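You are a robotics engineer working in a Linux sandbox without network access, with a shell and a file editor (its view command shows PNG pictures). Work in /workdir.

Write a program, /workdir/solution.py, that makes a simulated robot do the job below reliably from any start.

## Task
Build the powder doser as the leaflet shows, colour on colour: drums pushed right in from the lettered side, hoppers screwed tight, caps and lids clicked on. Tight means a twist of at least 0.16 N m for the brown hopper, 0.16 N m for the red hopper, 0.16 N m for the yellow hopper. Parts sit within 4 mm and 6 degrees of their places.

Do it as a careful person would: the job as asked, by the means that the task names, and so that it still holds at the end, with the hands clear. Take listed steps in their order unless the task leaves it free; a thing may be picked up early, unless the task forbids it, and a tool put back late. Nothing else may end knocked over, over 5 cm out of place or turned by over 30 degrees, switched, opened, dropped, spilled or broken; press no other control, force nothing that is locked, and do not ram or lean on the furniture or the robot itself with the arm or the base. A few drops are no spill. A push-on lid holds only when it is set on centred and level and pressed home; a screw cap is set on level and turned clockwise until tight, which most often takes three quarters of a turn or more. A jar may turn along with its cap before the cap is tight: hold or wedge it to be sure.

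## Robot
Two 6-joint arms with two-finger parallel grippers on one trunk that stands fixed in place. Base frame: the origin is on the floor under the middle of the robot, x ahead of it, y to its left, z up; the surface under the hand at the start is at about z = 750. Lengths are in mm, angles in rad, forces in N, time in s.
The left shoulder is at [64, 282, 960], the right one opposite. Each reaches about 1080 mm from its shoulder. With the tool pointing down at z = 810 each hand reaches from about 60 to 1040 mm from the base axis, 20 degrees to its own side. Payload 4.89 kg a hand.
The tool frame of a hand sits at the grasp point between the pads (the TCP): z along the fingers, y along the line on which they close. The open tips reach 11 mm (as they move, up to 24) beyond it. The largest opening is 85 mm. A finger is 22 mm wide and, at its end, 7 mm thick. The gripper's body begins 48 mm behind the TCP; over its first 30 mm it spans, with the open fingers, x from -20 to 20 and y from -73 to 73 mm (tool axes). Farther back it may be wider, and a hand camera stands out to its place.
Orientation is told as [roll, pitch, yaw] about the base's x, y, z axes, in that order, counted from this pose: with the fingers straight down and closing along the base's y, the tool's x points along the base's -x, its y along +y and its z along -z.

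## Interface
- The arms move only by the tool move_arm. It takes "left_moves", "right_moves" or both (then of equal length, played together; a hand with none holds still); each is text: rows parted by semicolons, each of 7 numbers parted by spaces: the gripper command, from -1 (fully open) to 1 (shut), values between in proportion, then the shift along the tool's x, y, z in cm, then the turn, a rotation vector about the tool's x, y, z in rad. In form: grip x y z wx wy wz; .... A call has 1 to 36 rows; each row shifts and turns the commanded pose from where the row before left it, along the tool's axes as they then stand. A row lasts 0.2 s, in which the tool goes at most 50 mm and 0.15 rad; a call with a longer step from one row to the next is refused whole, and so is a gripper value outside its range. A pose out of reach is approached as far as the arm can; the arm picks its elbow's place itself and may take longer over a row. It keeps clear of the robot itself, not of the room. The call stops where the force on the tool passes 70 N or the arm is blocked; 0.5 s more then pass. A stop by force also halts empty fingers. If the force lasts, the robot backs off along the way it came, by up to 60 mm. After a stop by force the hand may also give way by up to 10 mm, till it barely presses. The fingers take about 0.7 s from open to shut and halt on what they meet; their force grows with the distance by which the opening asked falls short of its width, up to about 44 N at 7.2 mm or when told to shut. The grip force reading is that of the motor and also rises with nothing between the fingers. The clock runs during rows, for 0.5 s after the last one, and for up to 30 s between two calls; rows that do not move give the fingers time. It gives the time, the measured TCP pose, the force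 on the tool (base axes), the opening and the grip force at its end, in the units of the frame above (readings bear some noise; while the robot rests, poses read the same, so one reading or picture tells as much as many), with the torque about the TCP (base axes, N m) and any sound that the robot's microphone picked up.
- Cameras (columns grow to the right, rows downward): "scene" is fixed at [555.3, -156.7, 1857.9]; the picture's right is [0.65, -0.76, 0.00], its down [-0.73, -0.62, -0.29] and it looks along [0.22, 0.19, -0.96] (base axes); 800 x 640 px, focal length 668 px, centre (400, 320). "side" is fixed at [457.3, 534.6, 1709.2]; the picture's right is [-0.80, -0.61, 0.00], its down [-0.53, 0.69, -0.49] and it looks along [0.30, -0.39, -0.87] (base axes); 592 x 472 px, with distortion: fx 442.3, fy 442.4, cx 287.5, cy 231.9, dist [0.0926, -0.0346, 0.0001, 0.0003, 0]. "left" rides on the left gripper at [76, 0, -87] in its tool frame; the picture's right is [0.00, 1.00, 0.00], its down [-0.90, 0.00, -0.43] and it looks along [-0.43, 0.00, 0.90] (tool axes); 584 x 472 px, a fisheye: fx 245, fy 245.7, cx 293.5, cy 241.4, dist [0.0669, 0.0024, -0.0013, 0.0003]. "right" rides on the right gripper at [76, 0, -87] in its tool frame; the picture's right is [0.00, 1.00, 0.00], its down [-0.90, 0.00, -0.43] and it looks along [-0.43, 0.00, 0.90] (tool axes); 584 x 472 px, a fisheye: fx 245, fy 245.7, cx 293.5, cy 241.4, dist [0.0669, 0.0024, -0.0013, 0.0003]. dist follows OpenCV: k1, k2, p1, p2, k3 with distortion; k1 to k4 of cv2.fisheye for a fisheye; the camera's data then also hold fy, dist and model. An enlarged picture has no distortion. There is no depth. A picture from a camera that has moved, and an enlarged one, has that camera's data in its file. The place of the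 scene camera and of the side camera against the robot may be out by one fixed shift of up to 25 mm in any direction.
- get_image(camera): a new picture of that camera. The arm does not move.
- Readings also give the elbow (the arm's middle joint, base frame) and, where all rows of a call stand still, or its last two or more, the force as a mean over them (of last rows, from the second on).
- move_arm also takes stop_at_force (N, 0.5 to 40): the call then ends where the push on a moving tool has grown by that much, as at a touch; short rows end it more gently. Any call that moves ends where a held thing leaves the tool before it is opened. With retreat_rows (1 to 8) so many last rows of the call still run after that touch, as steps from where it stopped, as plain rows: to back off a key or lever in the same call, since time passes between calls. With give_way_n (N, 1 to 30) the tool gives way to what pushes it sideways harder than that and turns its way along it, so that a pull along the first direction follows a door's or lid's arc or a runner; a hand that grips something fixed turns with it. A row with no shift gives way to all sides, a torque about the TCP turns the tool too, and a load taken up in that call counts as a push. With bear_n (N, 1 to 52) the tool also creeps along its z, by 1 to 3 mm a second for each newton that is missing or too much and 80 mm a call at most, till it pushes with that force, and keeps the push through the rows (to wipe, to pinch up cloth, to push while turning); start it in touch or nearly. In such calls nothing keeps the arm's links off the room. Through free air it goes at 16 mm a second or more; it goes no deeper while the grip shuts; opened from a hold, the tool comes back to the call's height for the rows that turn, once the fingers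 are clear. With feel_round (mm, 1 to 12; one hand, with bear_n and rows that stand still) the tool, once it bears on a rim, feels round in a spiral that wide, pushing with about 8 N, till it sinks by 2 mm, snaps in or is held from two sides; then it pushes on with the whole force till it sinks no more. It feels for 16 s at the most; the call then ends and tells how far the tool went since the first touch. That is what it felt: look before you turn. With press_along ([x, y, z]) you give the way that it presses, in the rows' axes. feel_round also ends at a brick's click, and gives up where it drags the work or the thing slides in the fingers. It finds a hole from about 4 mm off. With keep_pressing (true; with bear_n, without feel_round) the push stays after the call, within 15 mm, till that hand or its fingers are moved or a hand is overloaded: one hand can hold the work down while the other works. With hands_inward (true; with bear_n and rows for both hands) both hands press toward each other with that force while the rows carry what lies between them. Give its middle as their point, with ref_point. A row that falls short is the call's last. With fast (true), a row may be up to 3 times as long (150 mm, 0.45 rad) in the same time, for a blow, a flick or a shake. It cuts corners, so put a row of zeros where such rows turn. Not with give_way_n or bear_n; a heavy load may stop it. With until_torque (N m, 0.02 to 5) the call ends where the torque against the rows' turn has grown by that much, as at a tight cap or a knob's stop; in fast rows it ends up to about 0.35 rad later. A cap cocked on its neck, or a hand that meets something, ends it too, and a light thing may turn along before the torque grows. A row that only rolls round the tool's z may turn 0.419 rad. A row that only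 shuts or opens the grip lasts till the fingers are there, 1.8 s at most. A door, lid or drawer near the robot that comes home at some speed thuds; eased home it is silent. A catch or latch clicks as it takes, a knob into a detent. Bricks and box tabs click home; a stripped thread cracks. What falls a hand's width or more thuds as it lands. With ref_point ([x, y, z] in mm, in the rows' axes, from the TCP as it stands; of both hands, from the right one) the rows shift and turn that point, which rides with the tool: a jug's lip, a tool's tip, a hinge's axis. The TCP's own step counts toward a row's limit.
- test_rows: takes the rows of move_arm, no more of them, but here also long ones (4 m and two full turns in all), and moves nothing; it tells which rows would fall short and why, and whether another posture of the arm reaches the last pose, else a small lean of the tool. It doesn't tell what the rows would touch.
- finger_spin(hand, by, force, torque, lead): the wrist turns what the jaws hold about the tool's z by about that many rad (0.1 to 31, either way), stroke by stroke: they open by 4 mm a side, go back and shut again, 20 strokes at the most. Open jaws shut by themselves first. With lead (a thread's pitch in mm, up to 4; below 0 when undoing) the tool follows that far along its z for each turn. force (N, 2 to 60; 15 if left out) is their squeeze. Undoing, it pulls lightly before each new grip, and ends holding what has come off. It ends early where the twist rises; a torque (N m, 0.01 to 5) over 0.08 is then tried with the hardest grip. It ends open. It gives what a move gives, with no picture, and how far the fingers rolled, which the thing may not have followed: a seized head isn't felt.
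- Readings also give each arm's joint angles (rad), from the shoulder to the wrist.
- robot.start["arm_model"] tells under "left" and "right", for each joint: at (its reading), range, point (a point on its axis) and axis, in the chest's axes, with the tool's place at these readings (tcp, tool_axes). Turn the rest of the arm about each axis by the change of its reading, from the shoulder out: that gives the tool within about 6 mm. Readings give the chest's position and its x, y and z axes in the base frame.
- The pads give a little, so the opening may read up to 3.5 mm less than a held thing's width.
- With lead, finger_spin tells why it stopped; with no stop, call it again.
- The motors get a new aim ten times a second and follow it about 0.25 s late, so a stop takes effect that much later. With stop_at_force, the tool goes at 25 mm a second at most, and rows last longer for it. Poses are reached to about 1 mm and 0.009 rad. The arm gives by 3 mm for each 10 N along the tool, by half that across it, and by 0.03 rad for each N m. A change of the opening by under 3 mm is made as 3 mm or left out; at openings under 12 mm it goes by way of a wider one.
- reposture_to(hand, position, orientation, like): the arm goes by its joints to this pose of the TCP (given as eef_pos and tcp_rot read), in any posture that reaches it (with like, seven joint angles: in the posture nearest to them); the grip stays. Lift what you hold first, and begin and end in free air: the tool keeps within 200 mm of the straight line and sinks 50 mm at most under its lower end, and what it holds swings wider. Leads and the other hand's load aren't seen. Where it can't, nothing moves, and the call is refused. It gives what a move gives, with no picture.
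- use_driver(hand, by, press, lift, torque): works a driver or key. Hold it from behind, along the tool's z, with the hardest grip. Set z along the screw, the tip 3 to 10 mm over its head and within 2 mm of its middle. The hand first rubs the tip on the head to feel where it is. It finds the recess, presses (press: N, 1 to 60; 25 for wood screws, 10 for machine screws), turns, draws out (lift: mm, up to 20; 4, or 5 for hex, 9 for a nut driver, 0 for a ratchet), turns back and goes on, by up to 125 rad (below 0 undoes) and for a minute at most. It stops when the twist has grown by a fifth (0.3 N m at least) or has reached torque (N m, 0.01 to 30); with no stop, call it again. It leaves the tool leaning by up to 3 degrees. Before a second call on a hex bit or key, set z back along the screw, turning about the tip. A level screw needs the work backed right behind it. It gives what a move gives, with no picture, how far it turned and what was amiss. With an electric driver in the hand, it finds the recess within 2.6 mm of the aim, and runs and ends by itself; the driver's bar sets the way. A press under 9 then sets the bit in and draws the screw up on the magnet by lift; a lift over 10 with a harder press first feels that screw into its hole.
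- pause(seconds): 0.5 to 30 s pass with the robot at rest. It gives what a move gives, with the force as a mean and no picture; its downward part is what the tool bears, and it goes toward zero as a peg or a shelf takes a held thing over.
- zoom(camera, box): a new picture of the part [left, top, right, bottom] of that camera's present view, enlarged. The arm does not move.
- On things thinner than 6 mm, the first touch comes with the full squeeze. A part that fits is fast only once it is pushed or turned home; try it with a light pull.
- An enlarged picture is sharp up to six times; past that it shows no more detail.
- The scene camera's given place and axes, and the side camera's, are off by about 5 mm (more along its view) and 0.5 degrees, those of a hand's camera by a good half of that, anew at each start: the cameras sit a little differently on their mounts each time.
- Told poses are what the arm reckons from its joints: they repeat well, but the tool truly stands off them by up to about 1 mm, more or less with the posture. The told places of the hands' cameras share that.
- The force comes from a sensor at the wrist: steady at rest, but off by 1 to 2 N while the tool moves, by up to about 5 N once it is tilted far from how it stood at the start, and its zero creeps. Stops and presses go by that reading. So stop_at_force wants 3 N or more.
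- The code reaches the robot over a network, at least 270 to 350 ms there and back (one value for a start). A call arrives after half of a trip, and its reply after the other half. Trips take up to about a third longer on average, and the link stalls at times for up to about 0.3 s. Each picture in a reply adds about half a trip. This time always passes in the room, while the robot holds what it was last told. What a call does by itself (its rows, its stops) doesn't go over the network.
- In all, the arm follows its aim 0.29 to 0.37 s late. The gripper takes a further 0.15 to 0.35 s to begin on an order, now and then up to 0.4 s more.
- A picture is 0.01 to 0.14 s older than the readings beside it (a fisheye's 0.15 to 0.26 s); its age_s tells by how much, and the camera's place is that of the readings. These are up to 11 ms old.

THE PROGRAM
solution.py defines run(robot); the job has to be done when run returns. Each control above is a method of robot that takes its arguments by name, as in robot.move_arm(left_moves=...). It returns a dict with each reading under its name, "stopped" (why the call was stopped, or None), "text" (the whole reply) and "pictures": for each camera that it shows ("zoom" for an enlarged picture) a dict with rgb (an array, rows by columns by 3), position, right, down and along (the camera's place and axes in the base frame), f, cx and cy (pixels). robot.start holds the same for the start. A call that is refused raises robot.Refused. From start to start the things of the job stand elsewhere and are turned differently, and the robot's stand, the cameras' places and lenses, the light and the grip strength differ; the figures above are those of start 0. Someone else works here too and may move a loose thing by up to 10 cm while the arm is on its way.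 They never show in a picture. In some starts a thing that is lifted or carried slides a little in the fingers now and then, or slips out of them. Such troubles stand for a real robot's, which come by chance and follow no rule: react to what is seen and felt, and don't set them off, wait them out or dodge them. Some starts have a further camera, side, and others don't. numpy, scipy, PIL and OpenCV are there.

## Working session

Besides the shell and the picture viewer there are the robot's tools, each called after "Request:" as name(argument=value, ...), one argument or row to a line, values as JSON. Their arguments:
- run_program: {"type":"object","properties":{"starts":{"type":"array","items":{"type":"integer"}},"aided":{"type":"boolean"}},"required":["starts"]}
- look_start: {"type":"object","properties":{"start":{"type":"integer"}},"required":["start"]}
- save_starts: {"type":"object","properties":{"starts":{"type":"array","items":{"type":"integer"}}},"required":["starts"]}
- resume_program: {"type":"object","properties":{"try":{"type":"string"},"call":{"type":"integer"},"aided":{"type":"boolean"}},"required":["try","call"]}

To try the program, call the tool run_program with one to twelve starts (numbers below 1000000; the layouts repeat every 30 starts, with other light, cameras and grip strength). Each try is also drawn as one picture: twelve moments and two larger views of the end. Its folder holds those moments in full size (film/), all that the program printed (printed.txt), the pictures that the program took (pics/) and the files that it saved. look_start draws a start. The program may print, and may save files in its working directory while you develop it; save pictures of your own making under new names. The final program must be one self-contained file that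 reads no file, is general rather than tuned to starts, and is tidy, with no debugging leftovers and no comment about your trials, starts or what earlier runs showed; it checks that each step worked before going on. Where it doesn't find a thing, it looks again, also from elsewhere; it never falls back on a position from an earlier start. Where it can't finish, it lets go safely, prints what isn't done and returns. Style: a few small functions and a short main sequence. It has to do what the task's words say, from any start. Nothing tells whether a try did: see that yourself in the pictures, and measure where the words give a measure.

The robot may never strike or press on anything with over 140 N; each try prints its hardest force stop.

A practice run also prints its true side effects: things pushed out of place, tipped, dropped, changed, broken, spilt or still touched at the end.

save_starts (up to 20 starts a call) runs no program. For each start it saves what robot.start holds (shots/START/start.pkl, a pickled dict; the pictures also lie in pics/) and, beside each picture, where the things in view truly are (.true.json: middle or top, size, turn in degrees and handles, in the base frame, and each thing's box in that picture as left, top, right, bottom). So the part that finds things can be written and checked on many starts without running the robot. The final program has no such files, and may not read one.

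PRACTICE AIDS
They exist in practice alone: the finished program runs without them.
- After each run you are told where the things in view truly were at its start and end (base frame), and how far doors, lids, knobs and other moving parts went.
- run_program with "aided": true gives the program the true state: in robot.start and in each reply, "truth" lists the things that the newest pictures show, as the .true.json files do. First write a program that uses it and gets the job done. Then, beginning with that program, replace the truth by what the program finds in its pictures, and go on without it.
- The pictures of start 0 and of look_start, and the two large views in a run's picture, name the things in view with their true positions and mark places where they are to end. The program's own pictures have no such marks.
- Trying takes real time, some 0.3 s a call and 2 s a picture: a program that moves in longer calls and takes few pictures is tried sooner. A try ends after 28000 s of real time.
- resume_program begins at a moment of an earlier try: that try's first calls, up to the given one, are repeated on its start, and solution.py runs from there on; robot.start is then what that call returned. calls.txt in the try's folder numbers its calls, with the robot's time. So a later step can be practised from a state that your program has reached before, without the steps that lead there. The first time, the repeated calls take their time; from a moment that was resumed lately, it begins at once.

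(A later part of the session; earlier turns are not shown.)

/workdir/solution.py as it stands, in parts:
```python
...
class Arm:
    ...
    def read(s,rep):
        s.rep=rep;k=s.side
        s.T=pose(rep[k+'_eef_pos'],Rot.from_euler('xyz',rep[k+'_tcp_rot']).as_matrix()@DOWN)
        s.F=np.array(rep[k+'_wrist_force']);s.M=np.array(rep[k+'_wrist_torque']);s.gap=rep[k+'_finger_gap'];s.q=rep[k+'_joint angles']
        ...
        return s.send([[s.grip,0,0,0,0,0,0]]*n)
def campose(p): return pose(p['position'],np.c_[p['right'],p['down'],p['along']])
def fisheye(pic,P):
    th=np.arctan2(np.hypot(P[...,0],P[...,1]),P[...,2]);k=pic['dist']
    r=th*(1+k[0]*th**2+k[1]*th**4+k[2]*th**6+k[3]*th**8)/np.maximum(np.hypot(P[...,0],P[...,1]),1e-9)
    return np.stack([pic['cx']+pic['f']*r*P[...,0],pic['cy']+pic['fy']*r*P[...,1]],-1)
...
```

View /tmp/m1.png

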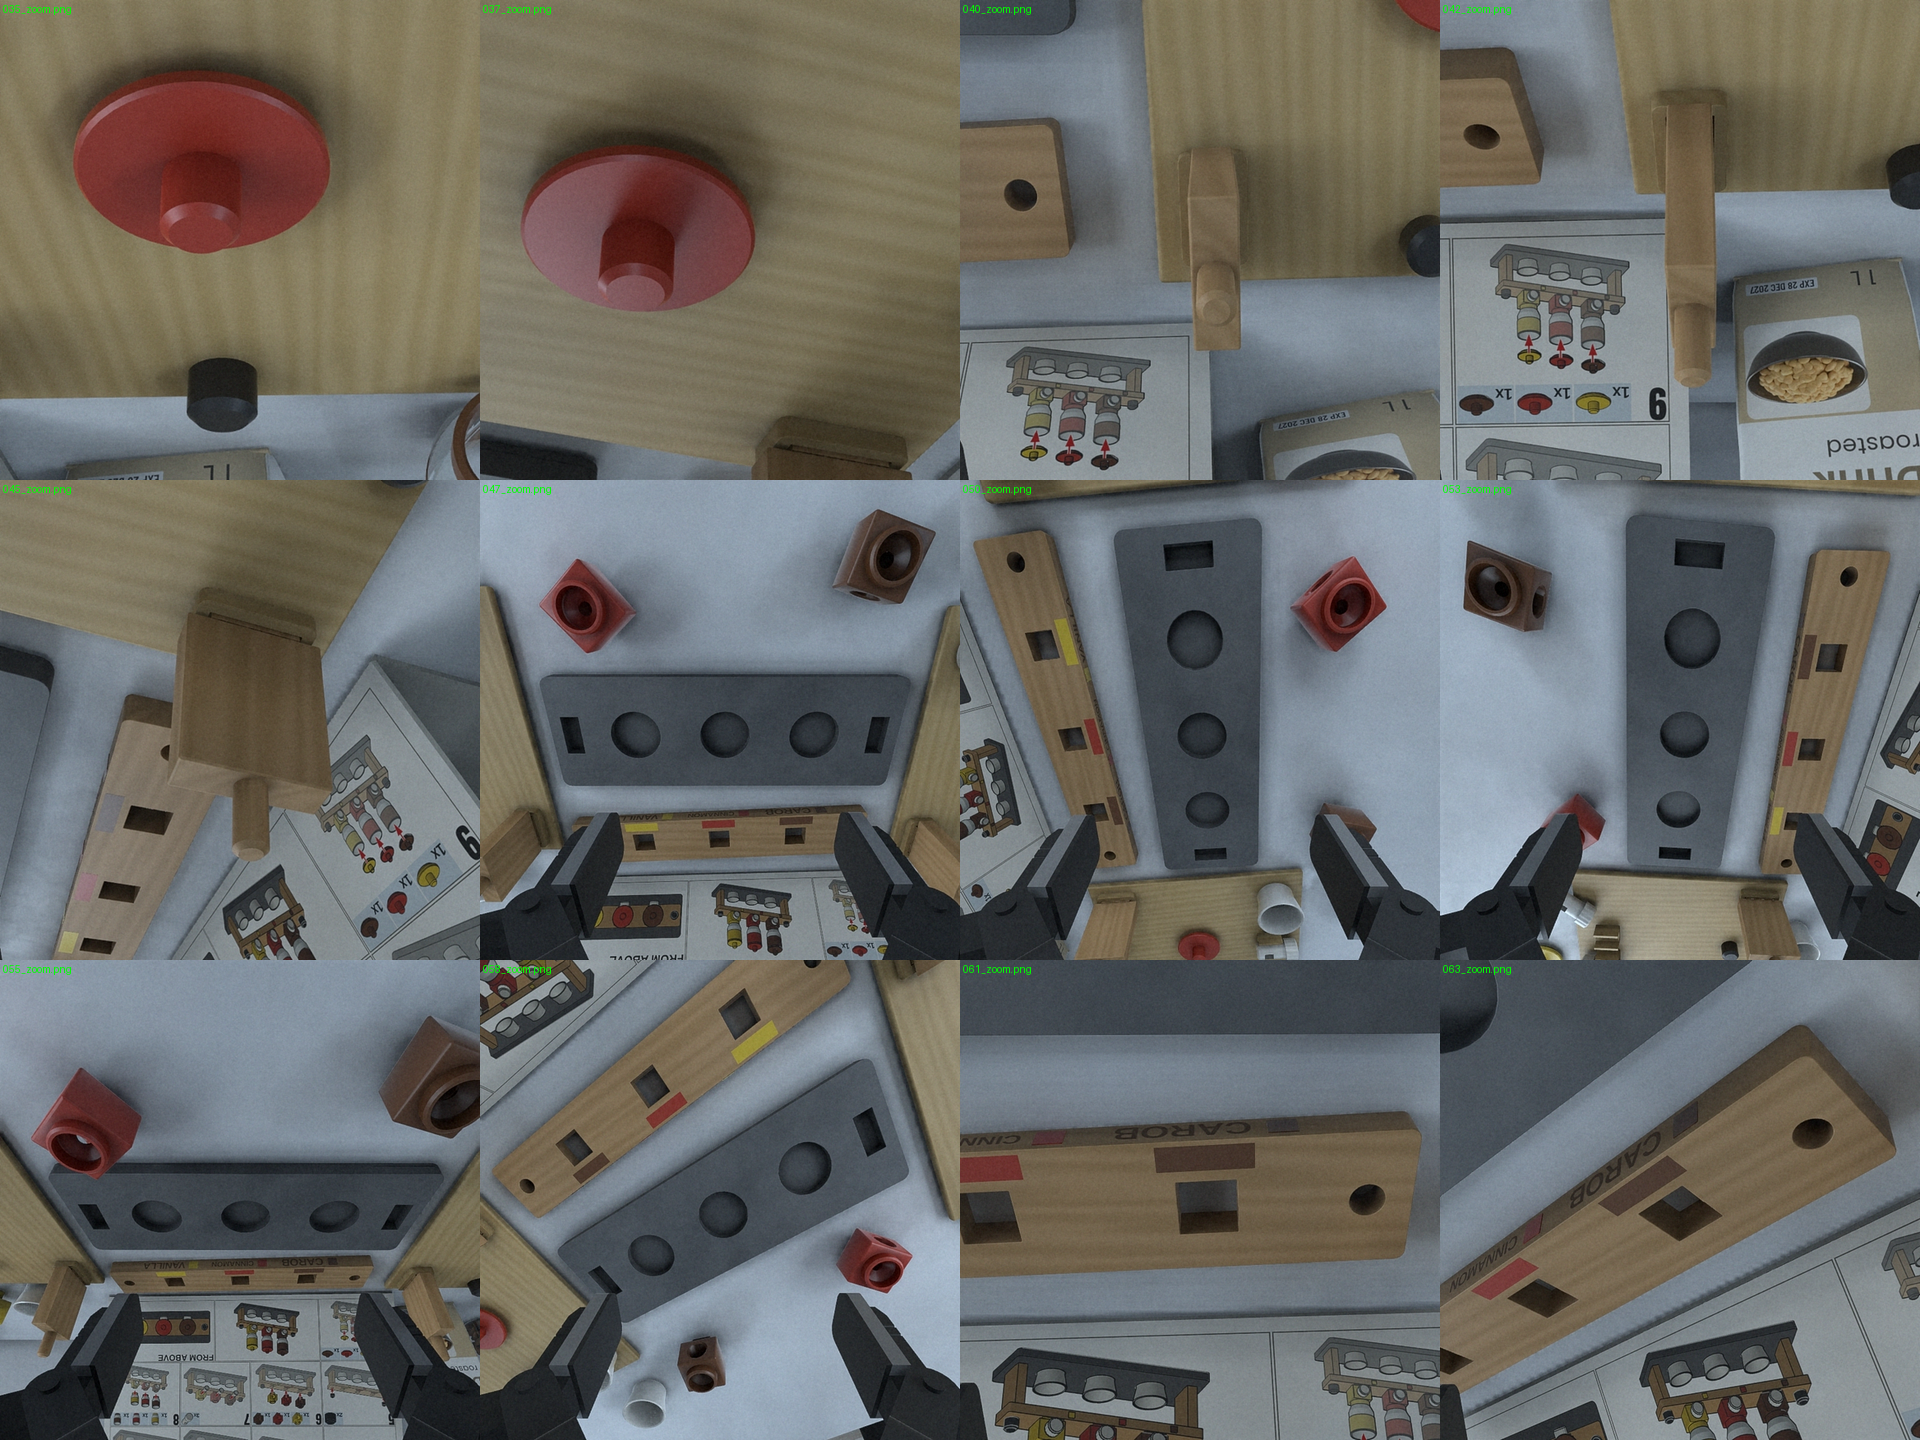

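View /tmp/m.png

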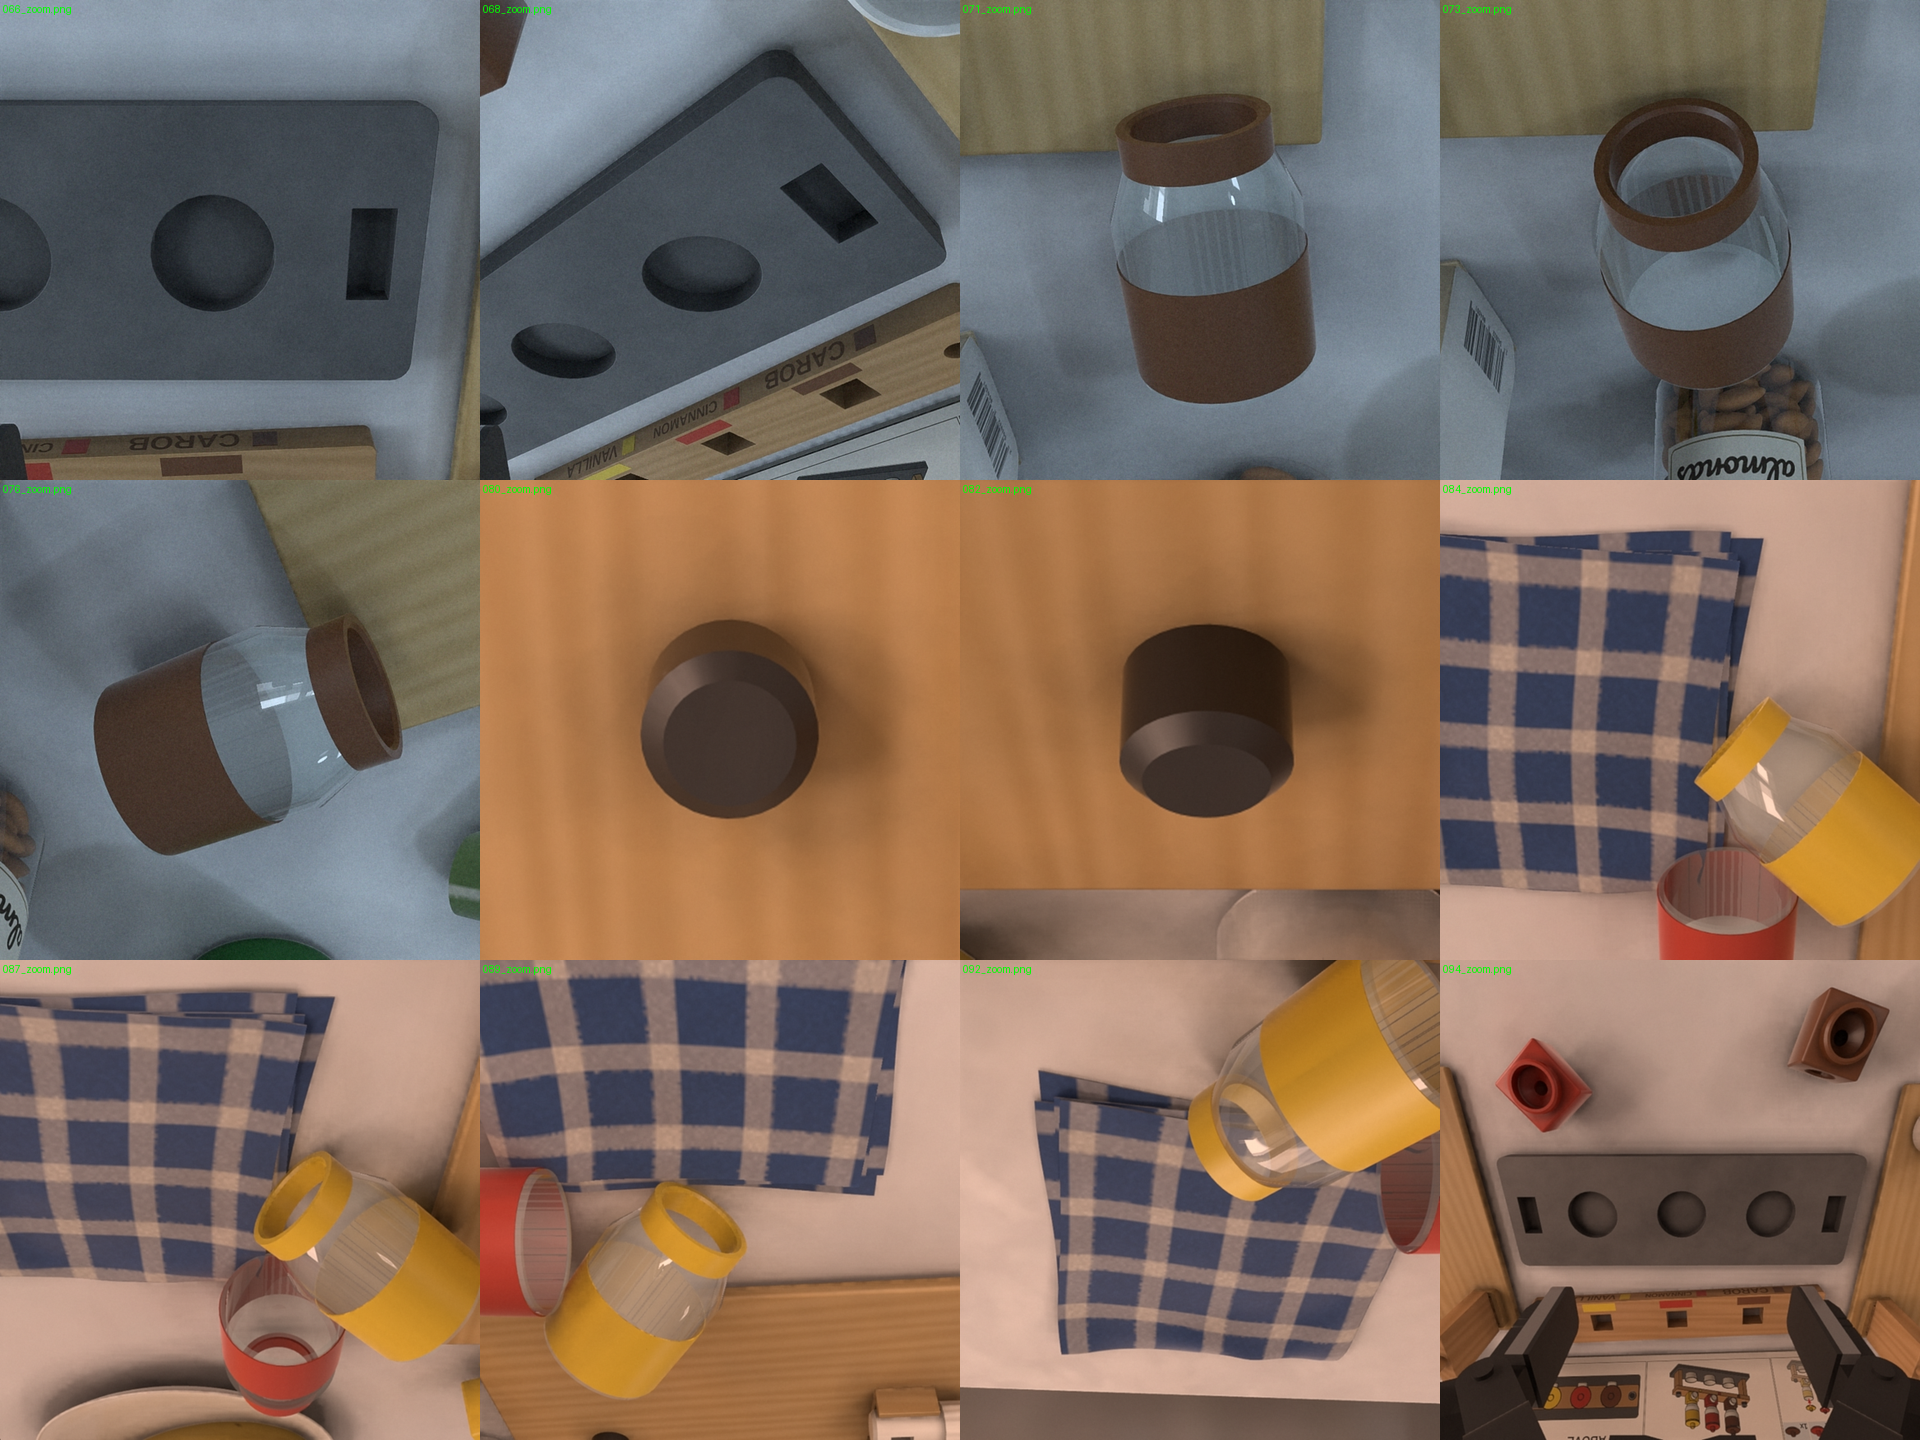

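```bash
mkdir -p /workdir/dev/src; cd /workdir
cat > dev/src/10_geom.py <<'EOF'
"""Builds the powder doser.

Every part has a solid model.  The hand cameras find the parts by fitting these models to
pictures, a planner picks grasps (setting a part down on the way where it has to be turned),
and each joint is made by feel and then checked by sight.  Lengths in mm, angles in rad.
"""
import cv2
import numpy as np
from scipy import ndimage
from scipy.spatial.transform import Rotation

# ---------------------------------------------------------------- poses

X, Y, Z = np.eye(3)
DOWN = np.diag([-1.0, 1.0, -1.0])
inv = np.linalg.inv
norm = np.linalg.norm


def pose(p=(0, 0, 0), R=None):
    T = np.eye(4)
    T[:3, 3] = p
    if R is not None:
        T[:3, :3] = R
    return T


def shift(x=0.0, y=0.0, z=0.0):
    return pose((x, y, z))


def turn(axis, angle):
    return pose(R=Rotation.from_rotvec(np.multiply(axis, angle)).as_matrix())


def apply(T, points):
    return points @ np.swapaxes(T[..., :3, :3], -1, -2) + (T[:3, 3] if T.ndim == 2 else T[..., None, :3, 3])


def unit(v):
    return v / np.maximum(norm(v, axis=-1, keepdims=True), 1e-9)


def rotvec(R):
    return Rotation.from_matrix(R[..., :3, :3]).as_rotvec()


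def angle_between(a, b):
    return np.arccos(np.clip(np.sum(unit(a) * unit(b), -1), -1, 1))


def heading(v):
    return np.arctan2(v[..., 1], v[..., 0])


def grid(*axes):
    return np.stack(np.meshgrid(*axes, indexing="ij"), -1).reshape(-1, len(axes)).astype(float)


def spaced(low, high, step):
    """Midpoints of equal pieces of an interval, each at most `step` long."""
    n = max(1, int(np.ceil(abs(high - low) / step)))
    return low + (high - low) * (np.arange(n) + 0.5) / n


def around(n):
    return np.arange(n) * 2 * np.pi / n


EOF
cat > dev/src/20_solids.py <<'EOF'
# ---------------------------------------------------------------- solid models

STEP = 2.0


def line(a, b):
    a, b = np.array(a, float), np.array(b, float)
    t = spaced(0, 1, STEP / norm(b - a))
    return a + t[:, None] * (b - a), np.tile(unit(b - a), (len(t), 1))


def loop(*corners):
    return [line(a, b) for a, b in zip(corners, corners[1:] + corners[:1])]


def circle(r, z, frame=np.eye(4)):
    a = spaced(0, 2 * np.pi, STEP / r)
    points = np.c_[r * np.cos(a), r * np.sin(a), np.full(len(a), z)]
    return apply(frame, points), np.c_[-np.sin(a), np.cos(a), 0 * a] @ frame[:3, :3].T


class Box:
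    """A block centred on x, y; its upright edges may be rounded."""

    def __init__(self, size, z, at=(0, 0), rounded=0.0):
        self.half = np.array([size[0], size[1], z[1] - z[0]]) / 2
        self.mid = np.array([*at, (z[0] + z[1]) / 2])
        self.rounded = rounded

    def inside(self, p):
        d = np.abs(p - self.mid) - self.half
        corner = np.maximum(d[..., :2] + self.rounded, 0)
        return (d.max(-1) <= 0) & (np.sum(corner ** 2, -1) <= self.rounded ** 2)

    def curves(self):
        found = []
        for k in range(2 if self.rounded > 2 else 3):
            along = np.eye(3)[k] * (self.half[k] - self.rounded)
            for signs in grid([-1, 1], [-1, 1]):
                middle = self.half * np.insert(signs, k, 0)
                if k == 2:
                    middle -= np.sign(middle) * 0.3 * self.rounded
                found.append(line(self.mid + middle - along, self.mid + middle + along))
        return found

    def skin(self):
        faces = []
        for k in range(3):
            axes = [[-h, h] if i == k else spaced(-h, h, 2 * STEP) for i, h in enumerate(self.half)]
            faces.append(grid(*axes) + self.mid)
        return np.vstack(faces)

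    def limbs(self, eye):
        return []


class Lathe:
    """A body of revolution, from its closed (radius, height) profile."""

    def __init__(self, profile, frame=np.eye(4), smooth=()):
        self.profile, self.frame, self.smooth = np.array(profile, float), frame, smooth
        self.low = self.profile.min(0) * [0, 1] - [0, 1]
        self.section = np.zeros((np.ceil(self.profile.max(0) - self.low + 1) * 10).astype(int)[::-1], np.uint8)
        cv2.fillPoly(self.section, [np.rint((self.profile - self.low) * 10).astype(np.int32)], 1)
        sides = [(a, b) for a, b in zip(self.profile, np.roll(self.profile, -1, 0)) if a[0] + b[0] > 0]
        self.rings = np.vstack([np.c_[line(a, b)] for a, b in sides])

    def inside(self, p):
        p = apply(inv(self.frame), p)
        rows, columns = self.section.shape
        i = np.clip(np.rint((p[..., 2] - self.low[1]) * 10), 0, rows - 1).astype(int)
        j = np.clip(np.rint(np.hypot(p[..., 0], p[..., 1]) * 10), 0, columns - 1).astype(int)
        return self.section[i, j] > 0

    def curves(self):
        return [circle(r, z, self.frame) for i, (r, z) in enumerate(self.profile) if r > 0 and i not in self.smooth]

    def skin(self):
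        return np.vstack([circle(r, z, self.frame)[0][::2] for r, z in self.rings[::2, :2]])

    def limbs(self, eye):
        """The outline that the curved faces show to an eye at this point."""
        eye = apply(inv(self.frame), eye)
        r, z, dr, dz = self.rings[np.abs(self.rings[:, 3]) > 0.3].T
        cosine = (r - dr / dz * (z - eye[2])) / max(np.hypot(eye[0], eye[1]), 1e-6)
        r, z, dr, dz, cosine = (v[np.abs(cosine) < 0.97] for v in (r, z, dr, dz, cosine))
        found = []
        for side in (-1, 1):
            a = heading(eye) + side * np.arccos(cosine)
            c, s = np.cos(a), np.sin(a)
            out = np.c_[c * dz, s * dz, -dr]
            found.append((apply(self.frame, np.c_[r * c, r * s, z]),
                          *(v @ self.frame[:3, :3].T for v in (np.c_[dr * c, dr * s, dz], out))))
        return found


def rod(r, z, at=(0, 0)):
    return Lathe([(0, z[0]), (r, z[0]), (r, z[1]), (0, z[1])], shift(*at))


class Solid:
    """Bodies with holes cut from them; knows its surface and the edges that a camera sees."""

    CELL = 0.5
    PROBES = unit(grid(*[[-1, -0.3, 0.3, 1]] * 3))

    def __init__(self, bodies, holes=(), marks=(), glass=()):
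        self.bodies, self.holes, self.glass = list(bodies), list(holes), list(glass)
        shapes = self.bodies + self.holes
        skin = np.vstack([s.skin() for s in shapes])
        on, out = self.outward(skin)
        self.skin, self.skin_out = skin[on], out[on]
        curves = [c for s in shapes for c in s.curves()] + list(marks)
        points, tangents = (np.vstack(c) for c in zip(*curves))
        on, out = self.outward(points)
        self.edges = points[on], tangents[on], out[on]
        self.curve_id = np.concatenate([np.full(len(c[0]), i) for i, c in enumerate(curves)])[on]
        self.hull = np.vstack([self.skin, self.edges[0]] + [g.skin() for g in self.glass])
        self.low, self.high = self.hull.min(0) - 1, self.hull.max(0) + 1
        self.middle, self.radius = (self.low + self.high) / 2, norm(self.high - self.low) / 2
        axes = [np.arange(a, b + self.CELL, self.CELL) for a, b in zip(self.low, self.high)]
        self.cells = np.stack([self.inside(grid([x], *axes[1:])).reshape(len(axes[1]), -1) for x in axes[0]])

    def inside(self, p):
        return np.any([b.inside(p) for b in self.bodies], 0) & ~np.any([h.inside(p) for h in self.holes], 0)

    def outward(self, points):
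        """Which points lie on the surface, and the way out from each."""
        free = ~self.inside(points[:, None] + 0.6 * self.PROBES)
        return (free.mean(1) > 0.05) & (free.mean(1) < 0.97), unit(free @ self.PROBES)

    def hides(self, points, eye):
        """Whether the solid stands between each point and the eye."""
        rays = unit(eye - points)
        with np.errstate(divide="ignore", invalid="ignore"):
            ends = np.sort([(self.low - points) / rays, (self.high - points) / rays], 0)
        enter, leave = np.maximum(np.nanmax(ends[0], 1), 0), np.nanmin(ends[1], 1)
        hidden = enter < leave
        if hidden.any():
            t = enter[hidden, None] + np.arange(0, (leave - enter)[hidden].max(), 1.0)
            path = (points[hidden] - self.low)[:, None] + t[..., None] * rays[hidden, None]
            index = np.rint(path / self.CELL).astype(int).transpose(2, 0, 1)
            hidden[hidden] = self.cells.take(np.ravel_multi_index(index, self.cells.shape, mode="clip")).any(1)
        return hidden

    def seen_edges(self, eye, every=1):
        """Points and tangents of the edges and outlines seen from the eye."""
        limbs = [limb for body in self.bodies + self.glass for limb in body.limbs(eye)]
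        points, tangents, out = (np.vstack(v)[::every] for v in zip(self.edges, *limbs))
        seen = ~self.hides(points + 0.7 * out, eye)
        return points[seen], tangents[seen]

    def seen_skin(self, eye, count):
        facing = np.flatnonzero(np.sum(unit(eye - self.skin) * self.skin_out, 1) > 0.3)
        facing = facing[::max(1, len(facing) // count)]
        return self.skin[facing][~self.hides(self.skin[facing] + 0.7 * self.skin_out[facing], eye)]


EOF
cat > dev/models0.py <<'EOF'
def plinth_model():
    return Solid([Box((110,330),(0,16),rounded=8)],[rod(22.3,(8,17),(0,y)) for y in (-80,0,80)]+[Box((33,17),(3,17),(0,y)) for y in (-140,140)])
def bridge_model():
    labels=[c for y in (-80,0,80) for c in loop((-25,y-18,16),(-15,y-18,16),(-15,y+18,16),(-25,y+18,16))]
    return Solid([Box((56,324),(0,16),rounded=4)],[Box((23,23),(-1,17),(0,y)) for y in (-80,0,80)]+[rod(6.5,(-1,17),(0,y)) for y in (-140,140)],labels)
def upright_model():
    return Solid([Box((54,16),(0,66)),Box((32,16),(-12,0)),Lathe([(0,66),(6,66),(6,92),(4,94),(0,94)])])
def cup_model():
    return Solid([Lathe([(0,0),(21,0),(22,1),(22,14),(26.5,36),(24.5,36),(20,14),(17,3),(0,3)],smooth=(3,6))])
def housing_model():
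    return Solid([Box((44,44),(0,38),rounded=1.5),Box((22,22),(-10,0)),Lathe([(0,38),(16,38),(16,46.5),(14.5,48),(0,48)])],
      [Lathe([(0,49),(13,49),(13,48),(13,41),(4,32),(4,20),(0,20)]),Lathe([(0,-23),(10.4,-23),(10.4,-22),(10.4,16),(0,16)],shift(z=19)@turn(Y,np.pi/2))])
def drum_model():
    F=turn(Y,np.pi/2)
    return Solid([Lathe([(0,-16),(11,-16),(13,-14),(13,0),(10,0),(10,35),(8,37),(0,37)],F)],[Box((12,10),(2,11),(22,0))],loop((16,-5,8.66),(28,-5,8.66),(28,5,8.66),(16,5,8.66))[::2])
def hopper_model():
    return Solid([Lathe([(17,0),(20,0),(20,12),(17,12)]),Lathe([(27,42),(28,42),(28,77),(27,77)])],glass=[Lathe([(20,12),(28,32),(28,42),(26,42),(26,32),(18,12)])])
def lid_model():
    return Solid([Lathe([(0,-6),(25.5,-6),(25.5,0),(29,0),(29,3),(28,4),(9,4),(9,20),(7,22),(0,22)])])
def cap_model():
    return Solid([Lathe([(6,0),(11,0),(11,14),(8,17),(0,17),(0,13),(6,13)])])
EOF
cat > dev/dv.py <<'EOF'
import glob,json,os,sys,time,pickle
for f in sorted(glob.glob('/workdir/dev/src/[12]0*.py')): exec(open(f).read())
def loadpic(path):
    j=json.load(open(path.replace('.png','.json')));j['rgb']=cv2.imread(path)[...,::-1].copy();return j
class V:
    def __init__(s,path,mount=np.eye(4)):
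        p=loadpic(path);s.path=path
        s.C0=pose(p['position'],Rotation.from_matrix(np.c_[p['right'],p['down'],p['along']]).as_matrix());s.C=s.C0@mount;s.f=p['f'];s.c=np.array([p['cx'],p['cy']])-.5
        s.rgb=p['rgb'];s.im=cv2.GaussianBlur(s.rgb.astype(np.float32),(0,0),.9)
    def project(s,P):
        q=apply(inv(s.C),P);return s.f*q[...,:2]/q[...,2:]+s.c
def measure(v,P,Tn,w):
    uv=v.project(P);t=unit(v.project(P+.1*Tn)-uv);n=t[:,::-1]*[1,-1]
    s=np.arange(-w-1,w+1.01,.5)
    pts=uv[:,None,None]+s[None,:,None,None]*n[:,None,None]+np.array([-2,0,2])[None,None,:,None]*t[:,None,None]
    m=pts.reshape(len(P),-1,2).astype(np.float32)
    I=cv2.remap(v.im,m[...,0],m[...,1],cv2.INTER_LINEAR,borderMode=cv2.BORDER_REPLICATE).reshape(len(P),len(s),3,3).mean(2)
    g=norm(I[:,2:]-I[:,:-2],axis=-1);rel=g/(I[:,1:-1].mean(-1)+25);s=s[1:-1]
    pk=np.zeros_like(g,bool);pk[:,1:-1]=(g[:,1:-1]>g[:,:-2])&(g[:,1:-1]>=g[:,2:])
    st=rel**2/(rel**2+.04**2)
    sc=pk*st*np.exp(-.5*(s/(w*.6))**2);k=sc.argmax(1).clip(1,len(s)-2);i=np.arange(len(P))
    a,b,c=g[i,k-1],g[i,k],g[i,k+1]
    off=s[k]+.25*np.clip((a-c)/np.minimum(a-2*b+c,-1e-6),-2,2)
    H,W=v.im.shape[:2]
    ok=(uv>3).all(1)&(uv[:,0]<W-4)&(uv[:,1]<H-4)
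    return uv,n,off,st[i,k]*pk[i,k]*ok
def dpose(T,d): return T@pose(d[:3],Rotation.from_rotvec(d[3:]/30).as_matrix())
def fit(M,T,views,ws=(3,2,1.2,.8,.5,.5),damp=np.ones(6)*.02):
    for wmm in ws:
      for it in range(2):
        A=[];b=[]
        for v in views:
            p,t=M.seen_edges(apply(inv(T),v.C[:3,3]));P=apply(T,p)
            px=v.f/norm(apply(T,M.middle)-v.C[:3,3]);w=max(2,np.ceil(wmm*px))
            uv,n,off,st=measure(v,P,t@T[:3,:3].T,w)
            J=np.stack([np.sum((v.project(apply(dpose(T,e*.01),p))-uv)*n,1)/.01 for e in np.eye(6)],1)
            wt=np.sqrt(st/(1+(off/(w*.4))**2))/px
            A.append(J*wt[:,None]);b.append(off*wt)
        A=np.vstack(A);b=np.concatenate(b)
        T=dpose(T,np.linalg.solve(A.T@A+np.diag(damp*50),A.T@b))
    return T
def overlay(items,views,out='/tmp/m.png',cols=3,scale=1,crop=None):
    ims=[]
    for v in views:
        g=v.rgb.astype(np.float32);g=np.clip(g/np.percentile(g,90,axis=(0,1))*210,0,255).astype(np.uint8)
        im=cv2.resize(g,None,fx=scale,fy=scale,interpolation=cv2.INTER_CUBIC)
        for M,T in items:
            p,t=M.seen_edges(apply(inv(T),v.C[:3,3]))
            for u in (v.project(apply(T,p))+.5)*scale-.5:
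                if np.abs(u).max()<5000: cv2.circle(im,tuple(np.rint(u*8).astype(int)),6,(0,255,0),-1,cv2.LINE_AA,3)
        if crop: h=im.shape[0];c=int(h*crop);im=im[c:h-c,c:h-c]
        ims.append(im)
    while len(ims)%cols: ims.append(ims[0]*0)
    cv2.imwrite(out,np.vstack([np.hstack(ims[i:i+cols]) for i in range(0,len(ims),cols)])[...,::-1])
def curve_report(M,T,views,wmm=1.0):
    """per curve: best offset (radial/z for circles, two axes for lines)"""
    p0,t0,o0=M.edges
    for cid in np.unique(M.curve_id):
        m=M.curve_id==cid;p,t,o=p0[m],t0[m],o0[m]
        straight=np.abs(t@t[0]).min()>.999
        if straight:
            k=np.abs(t[0]).argmax();dirs=[np.tile(np.eye(3)[j],(len(p),1)) for j in range(3) if j!=k];lab='line %s at %s'%('xyz'[k],np.round(p.mean(0),1))
        else:
            ax=unit(np.cross(t[0],t[len(t)//4]));rad=np.cross(t,ax);ax=ax*np.sign(ax[np.abs(ax).argmax()])
            c=np.linalg.lstsq(np.r_[t,[ax]],np.r_[np.sum(t*p,1),p[0]@ax],rcond=None)[0]
            dirs=[rad,np.tile(ax,(len(p),1))];lab='circ r=%.1f at %s'%(norm(p[0]-c),np.round(c,1))
        d=np.zeros(2);cnt=0
        for w_ in (wmm,wmm,wmm*.6,wmm*.4):
            A=[];b=[];S=[]
            for v in views:
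                seen=~M.hides(p+.7*o,apply(inv(T),v.C[:3,3]))
                if seen.sum()<3: continue
                q=(p+d[0]*dirs[0]+d[1]*dirs[1])[seen];px=v.f/norm(apply(T,M.middle)-v.C[:3,3]);w=max(2,np.ceil(w_*px))
                uv,n,off,st=measure(v,apply(T,q),t[seen]@T[:3,:3].T,w)
                J=np.stack([np.sum((v.project(apply(T,q+.01*D[seen]))-uv)*n,1)/.01 for D in dirs],1)
                wt=np.sqrt(st/(1+(off/(w*.4))**2))/px;A.append(J*wt[:,None]);b.append(off*wt);S.append(st)
            if not A: break
            A=np.vstack(A);b=np.concatenate(b);H=A.T@A+np.eye(2)*.05;d=d+np.linalg.solve(H,A.T@b);cnt=len(b)
        if cnt and np.concatenate(S).mean()>.15: print('  %-40s d=%s sd=%s n=%d st=%.2f'%(lab,np.round(d,2),np.round(.2*np.sqrt(np.diag(inv(H))),2),cnt,np.concatenate(S).mean()))
def bundle(items,mount,ws=(3,2,1.2,.8,.5,.5,.3)):
    """items: [M,T,views]; one camera mount for all"""
    n=len(items)
    for wmm in ws:
      for it in range(2):
        A=[];b=[]
        for k,(M,T,views) in enumerate(items):
          for v in views:
            v.C=v.C0@mount
            p,t=M.seen_edges(apply(inv(T),v.C[:3,3]));P=apply(T,p)
            px=v.f/norm(apply(T,M.middle)-v.C[:3,3]);w=max(2,np.ceil(wmm*px))
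            uv,nn,off,st=measure(v,P,t@T[:3,:3].T,w)
            J=np.zeros((len(p),6*n+6))
            for j,e in enumerate(np.eye(6)):
                J[:,6*k+j]=np.sum((v.project(apply(dpose(T,e*.01),p))-uv)*nn,1)/.01
            for j,e in enumerate(np.eye(6)):
                v.C=v.C0@dpose(mount,e*.01);J[:,6*n+j]=np.sum((v.project(P)-uv)*nn,1)/.01
            v.C=v.C0@mount
            wt=np.sqrt(st/(1+(off/(w*.4))**2)*min(1,300/len(p)))/px
            A.append(J*wt[:,None]);b.append(off*wt)
        A=np.vstack(A);b=np.concatenate(b);d=np.linalg.solve(A.T@A+np.eye(6*n+6)*.5,A.T@b)
        for k in range(n): items[k][1]=dpose(items[k][1],d[6*k:6*k+6])
        mount=dpose(mount,d[-6:])
      print(wmm,'rms',np.sqrt(np.mean(b**2)).round(3),'mount',mount[:3,3].round(2),rotvec(mount).round(4))
    for M,T,views in items:
        for v in views: v.C=v.C0@mount
    return mount
def show(T): return '%s %s'%(T[:3,3].round(2),np.degrees(Rotation.from_matrix(T[:3,:3]).as_euler('xyz')).round(2))
np.set_printoptions(suppress=True,linewidth=160)
EOF
cat > /tmp/a.py <<'EOF'
exec(open('/workdir/dev/dv.py').read());exec(open('/workdir/dev/models0.py').read())
fs=sorted(glob.glob('/workdir/runs/004_start14/pics/*zoom.png'));vs=[V(f) for f in fs]
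t=time.time();P=plinth_model();B=bridge_model();print(time.time()-t)
items=[[P,shift(695,50,750),vs[17:22]+vs[24:26]],[B,shift(819,44,750)@turn(Z,np.radians(3)),vs[18:20]+vs[21:24]]]
mount=bundle(items,np.eye(4),ws=(5,4,3,2,1.2,.8,.5))
for M,T,v in items: print(show(T));curve_report(M,T,v,1.5)
overlay([i[:2] for i in items],vs[18:20]+vs[22:26])
EOF
python3 /tmp/a.py
```

```text
3.073925256729126
5 rms 0.612 mount [-3.85  0.46 -0.38] [0.002  0.0059 0.0046]
4 rms 0.431 mount [-3.51  1.12 -1.63] [0.0037 0.0028 0.0046]
3 rms 0.323 mount [-2.79  0.01 -1.58] [0.0026 0.0003 0.0037]
2 rms 0.232 mount [-2.3  -0.61 -1.62] [ 0.002  -0.001   0.0022]
1.2 rms 0.171 mount [-2.23 -0.82 -1.35] [ 0.002  -0.0011  0.0018]
0.8 rms 0.163 mount [-2.16 -0.91 -1.18] [ 0.0019 -0.0013  0.0018]
0.5 rms 0.155 mount [-2.08 -1.02 -1.  ] [ 0.0019 -0.0016  0.0019]
[695.01  50.88 748.63] [-0.    0.09 -0.05]
  line x at [   0. -165.   16.]            d=[-0.14 -0.3 ] sd=[0.03 0.06] n=329 st=0.65
  line x at [  0. 165.   0.]               d=[-0.82  0.27] sd=[0.28 0.85] n=47 st=0.97
  line x at [  0. 165.  16.]               d=[-0.08  0.24] sd=[0.01 0.03] n=329 st=0.80
  line y at [-55.   0.   0.]               d=[-0.17  2.49] sd=[0.02 0.04] n=628 st=0.70
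  line y at [-55.   0.  16.]               d=[-0.06 -0.01] sd=[0.01 0.02] n=1099 st=0.79
  line y at [55.  0.  0.]                  d=[ 0.04 -0.  ] sd=[0.11 0.89] n=157 st=0.96
  line y at [55.  0. 16.]                  d=[ 0.02 -0.09] sd=[0.01 0.02] n=1099 st=0.88
  circ r=22.3 at [  0. -80.   8.]          d=[ 0.05 -0.68] sd=[0.03 0.08] n=294 st=0.55
  circ r=22.3 at [-0.  0.  8.]             d=[ 1.36 -1.77] sd=[0.03 0.06] n=277 st=0.59
  circ r=22.3 at [ 0. 80.  8.]             d=[-0.13  0.1 ] sd=[0.03 0.07] n=300 st=0.59
  line x at [  -0.  -148.5    3. ]         d=[ 0.06 -0.09] sd=[0.08 0.14] n=90 st=0.41
  line y at [ -16.5 -140.     3. ]         d=[0.59 4.28] sd=[0.08 0.37] n=19 st=0.56
  line y at [  16.5 -140.     3. ]         d=[-0.74  1.12] sd=[0.09 0.24] n=26 st=0.46
  line z at [ -16.5 -148.5   10. ]         d=[-0.24 -2.24] sd=[0.1  0.21] n=21 st=0.70
  line z at [ -16.5 -131.5   10. ]         d=[-0.79  0.29] sd=[0.35 0.83] n=4 st=0.49
  line z at [  16.5 -148.5   10. ]         d=[-1.04  1.73] sd=[0.11 0.17] n=39 st=0.47
  line z at [  16.5 -131.5   10. ]         d=[-0.33 -0.26] sd=[0.56 0.72] n=4 st=0.22
  line x at [ -0.  131.5   3. ]            d=[ 0.09 -0.05] sd=[0.42 0.79] n=12 st=0.37
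  line x at [ -0.  148.5   3. ]            d=[ 0.22 -1.23] sd=[0.08 0.14] n=90 st=0.51
  line y at [-16.5 140.    3. ]            d=[ 0.93 -0.63] sd=[0.11 0.51] n=18 st=0.44
  line y at [ 16.5 140.    3. ]            d=[-0.4   0.85] sd=[0.08 0.19] n=38 st=0.45
  line z at [-16.5 148.5  10. ]            d=[-0.56  2.36] sd=[0.09 0.33] n=21 st=0.82
  line z at [ 16.5 131.5  10. ]            d=[-1.05  0.21] sd=[0.32 0.2 ] n=15 st=0.16
  line z at [ 16.5 148.5  10. ]            d=[-1.29 -1.3 ] sd=[0.13 0.15] n=35 st=0.62
[819.22  44.96 748.72] [-0.05 -0.73  2.94]
  line x at [   0. -162.   16.]            d=[-0.34 -0.18] sd=[0.04 0.1 ] n=120 st=0.40
  line x at [  0. 162.   0.]               d=[ 0.22 -0.07] sd=[0.26 0.86] n=24 st=0.92
  line x at [  0. 162.  16.]               d=[ 0.1  -0.22] sd=[0.02 0.04] n=120 st=0.88
  line y at [-28.   0.   0.]               d=[-0.35  1.54] sd=[0.02 0.05] n=790 st=0.79
  line y at [-28.   0.  16.]               d=[-0.12  0.77] sd=[0.02 0.04] n=790 st=0.77
  line y at [28.  0. 16.]                  d=[ 0.14 -0.33] sd=[0.02 0.04] n=790 st=0.70
  line z at [-11.5 -91.5   8. ]            d=[0.69 0.31] sd=[0.39 0.81] n=5 st=0.99
  line z at [-11.5 -68.5   8. ]            d=[0.41 0.36] sd=[0.61 0.67] n=5 st=0.31
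  line z at [ 11.5 -91.5   8. ]            d=[ 0.16 -0.36] sd=[0.1  0.07] n=43 st=0.49
  line z at [-11.5 -11.5   8. ]            d=[-0.21  0.14] sd=[0.49 0.75] n=4 st=0.92
  line z at [-11.5  11.5   8. ]            d=[ 1.06 -0.41] sd=[0.35 0.83] n=5 st=0.96
  line z at [ 11.5 -11.5   8. ]            d=[-0.67  0.01] sd=[0.09 0.07] n=31 st=0.53
  line z at [11.5 11.5  8. ]               d=[-4.15 -3.18] sd=[0.24 0.23] n=18 st=0.64
  line z at [-11.5  91.5   8. ]            d=[ 0.9  -0.14] sd=[0.17 0.88] n=5 st=0.99
  line z at [11.5 68.5  8. ]               d=[ 1.46 -1.24] sd=[0.32 0.24] n=27 st=0.17
  line z at [11.5 91.5  8. ]               d=[-0.5   1.13] sd=[0.1 0.1] n=32 st=0.47
  line y at [-15. -80.  16.]               d=[-0.59 -0.2 ] sd=[0.05 0.15] n=90 st=0.50
  line y at [-25. -80.  16.]               d=[-0.74 -0.47] sd=[0.04 0.15] n=90 st=0.49
  line x at [-20. -18.  16.]               d=[-0.22  0.08] sd=[0.05 0.1 ] n=25 st=0.76
  line y at [-15.   0.  16.]               d=[-0.71  0.19] sd=[0.04 0.11] n=90 st=0.89
  line x at [-20.  18.  16.]               d=[-0.07 -0.15] sd=[0.04 0.09] n=25 st=0.95
  line y at [-25.   0.  16.]               d=[-0.65  0.29] sd=[0.04 0.11] n=90 st=0.88
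  line y at [-15.  80.  16.]               d=[-0.61 -0.03] sd=[0.05 0.11] n=90 st=0.91
  line x at [-20.  98.  16.]               d=[-1.04 -0.89] sd=[0.09 0.21] n=25 st=0.28
  line y at [-25.  80.  16.]               d=[-0.63  0.11] sd=[0.04 0.11] n=90 st=0.89
```

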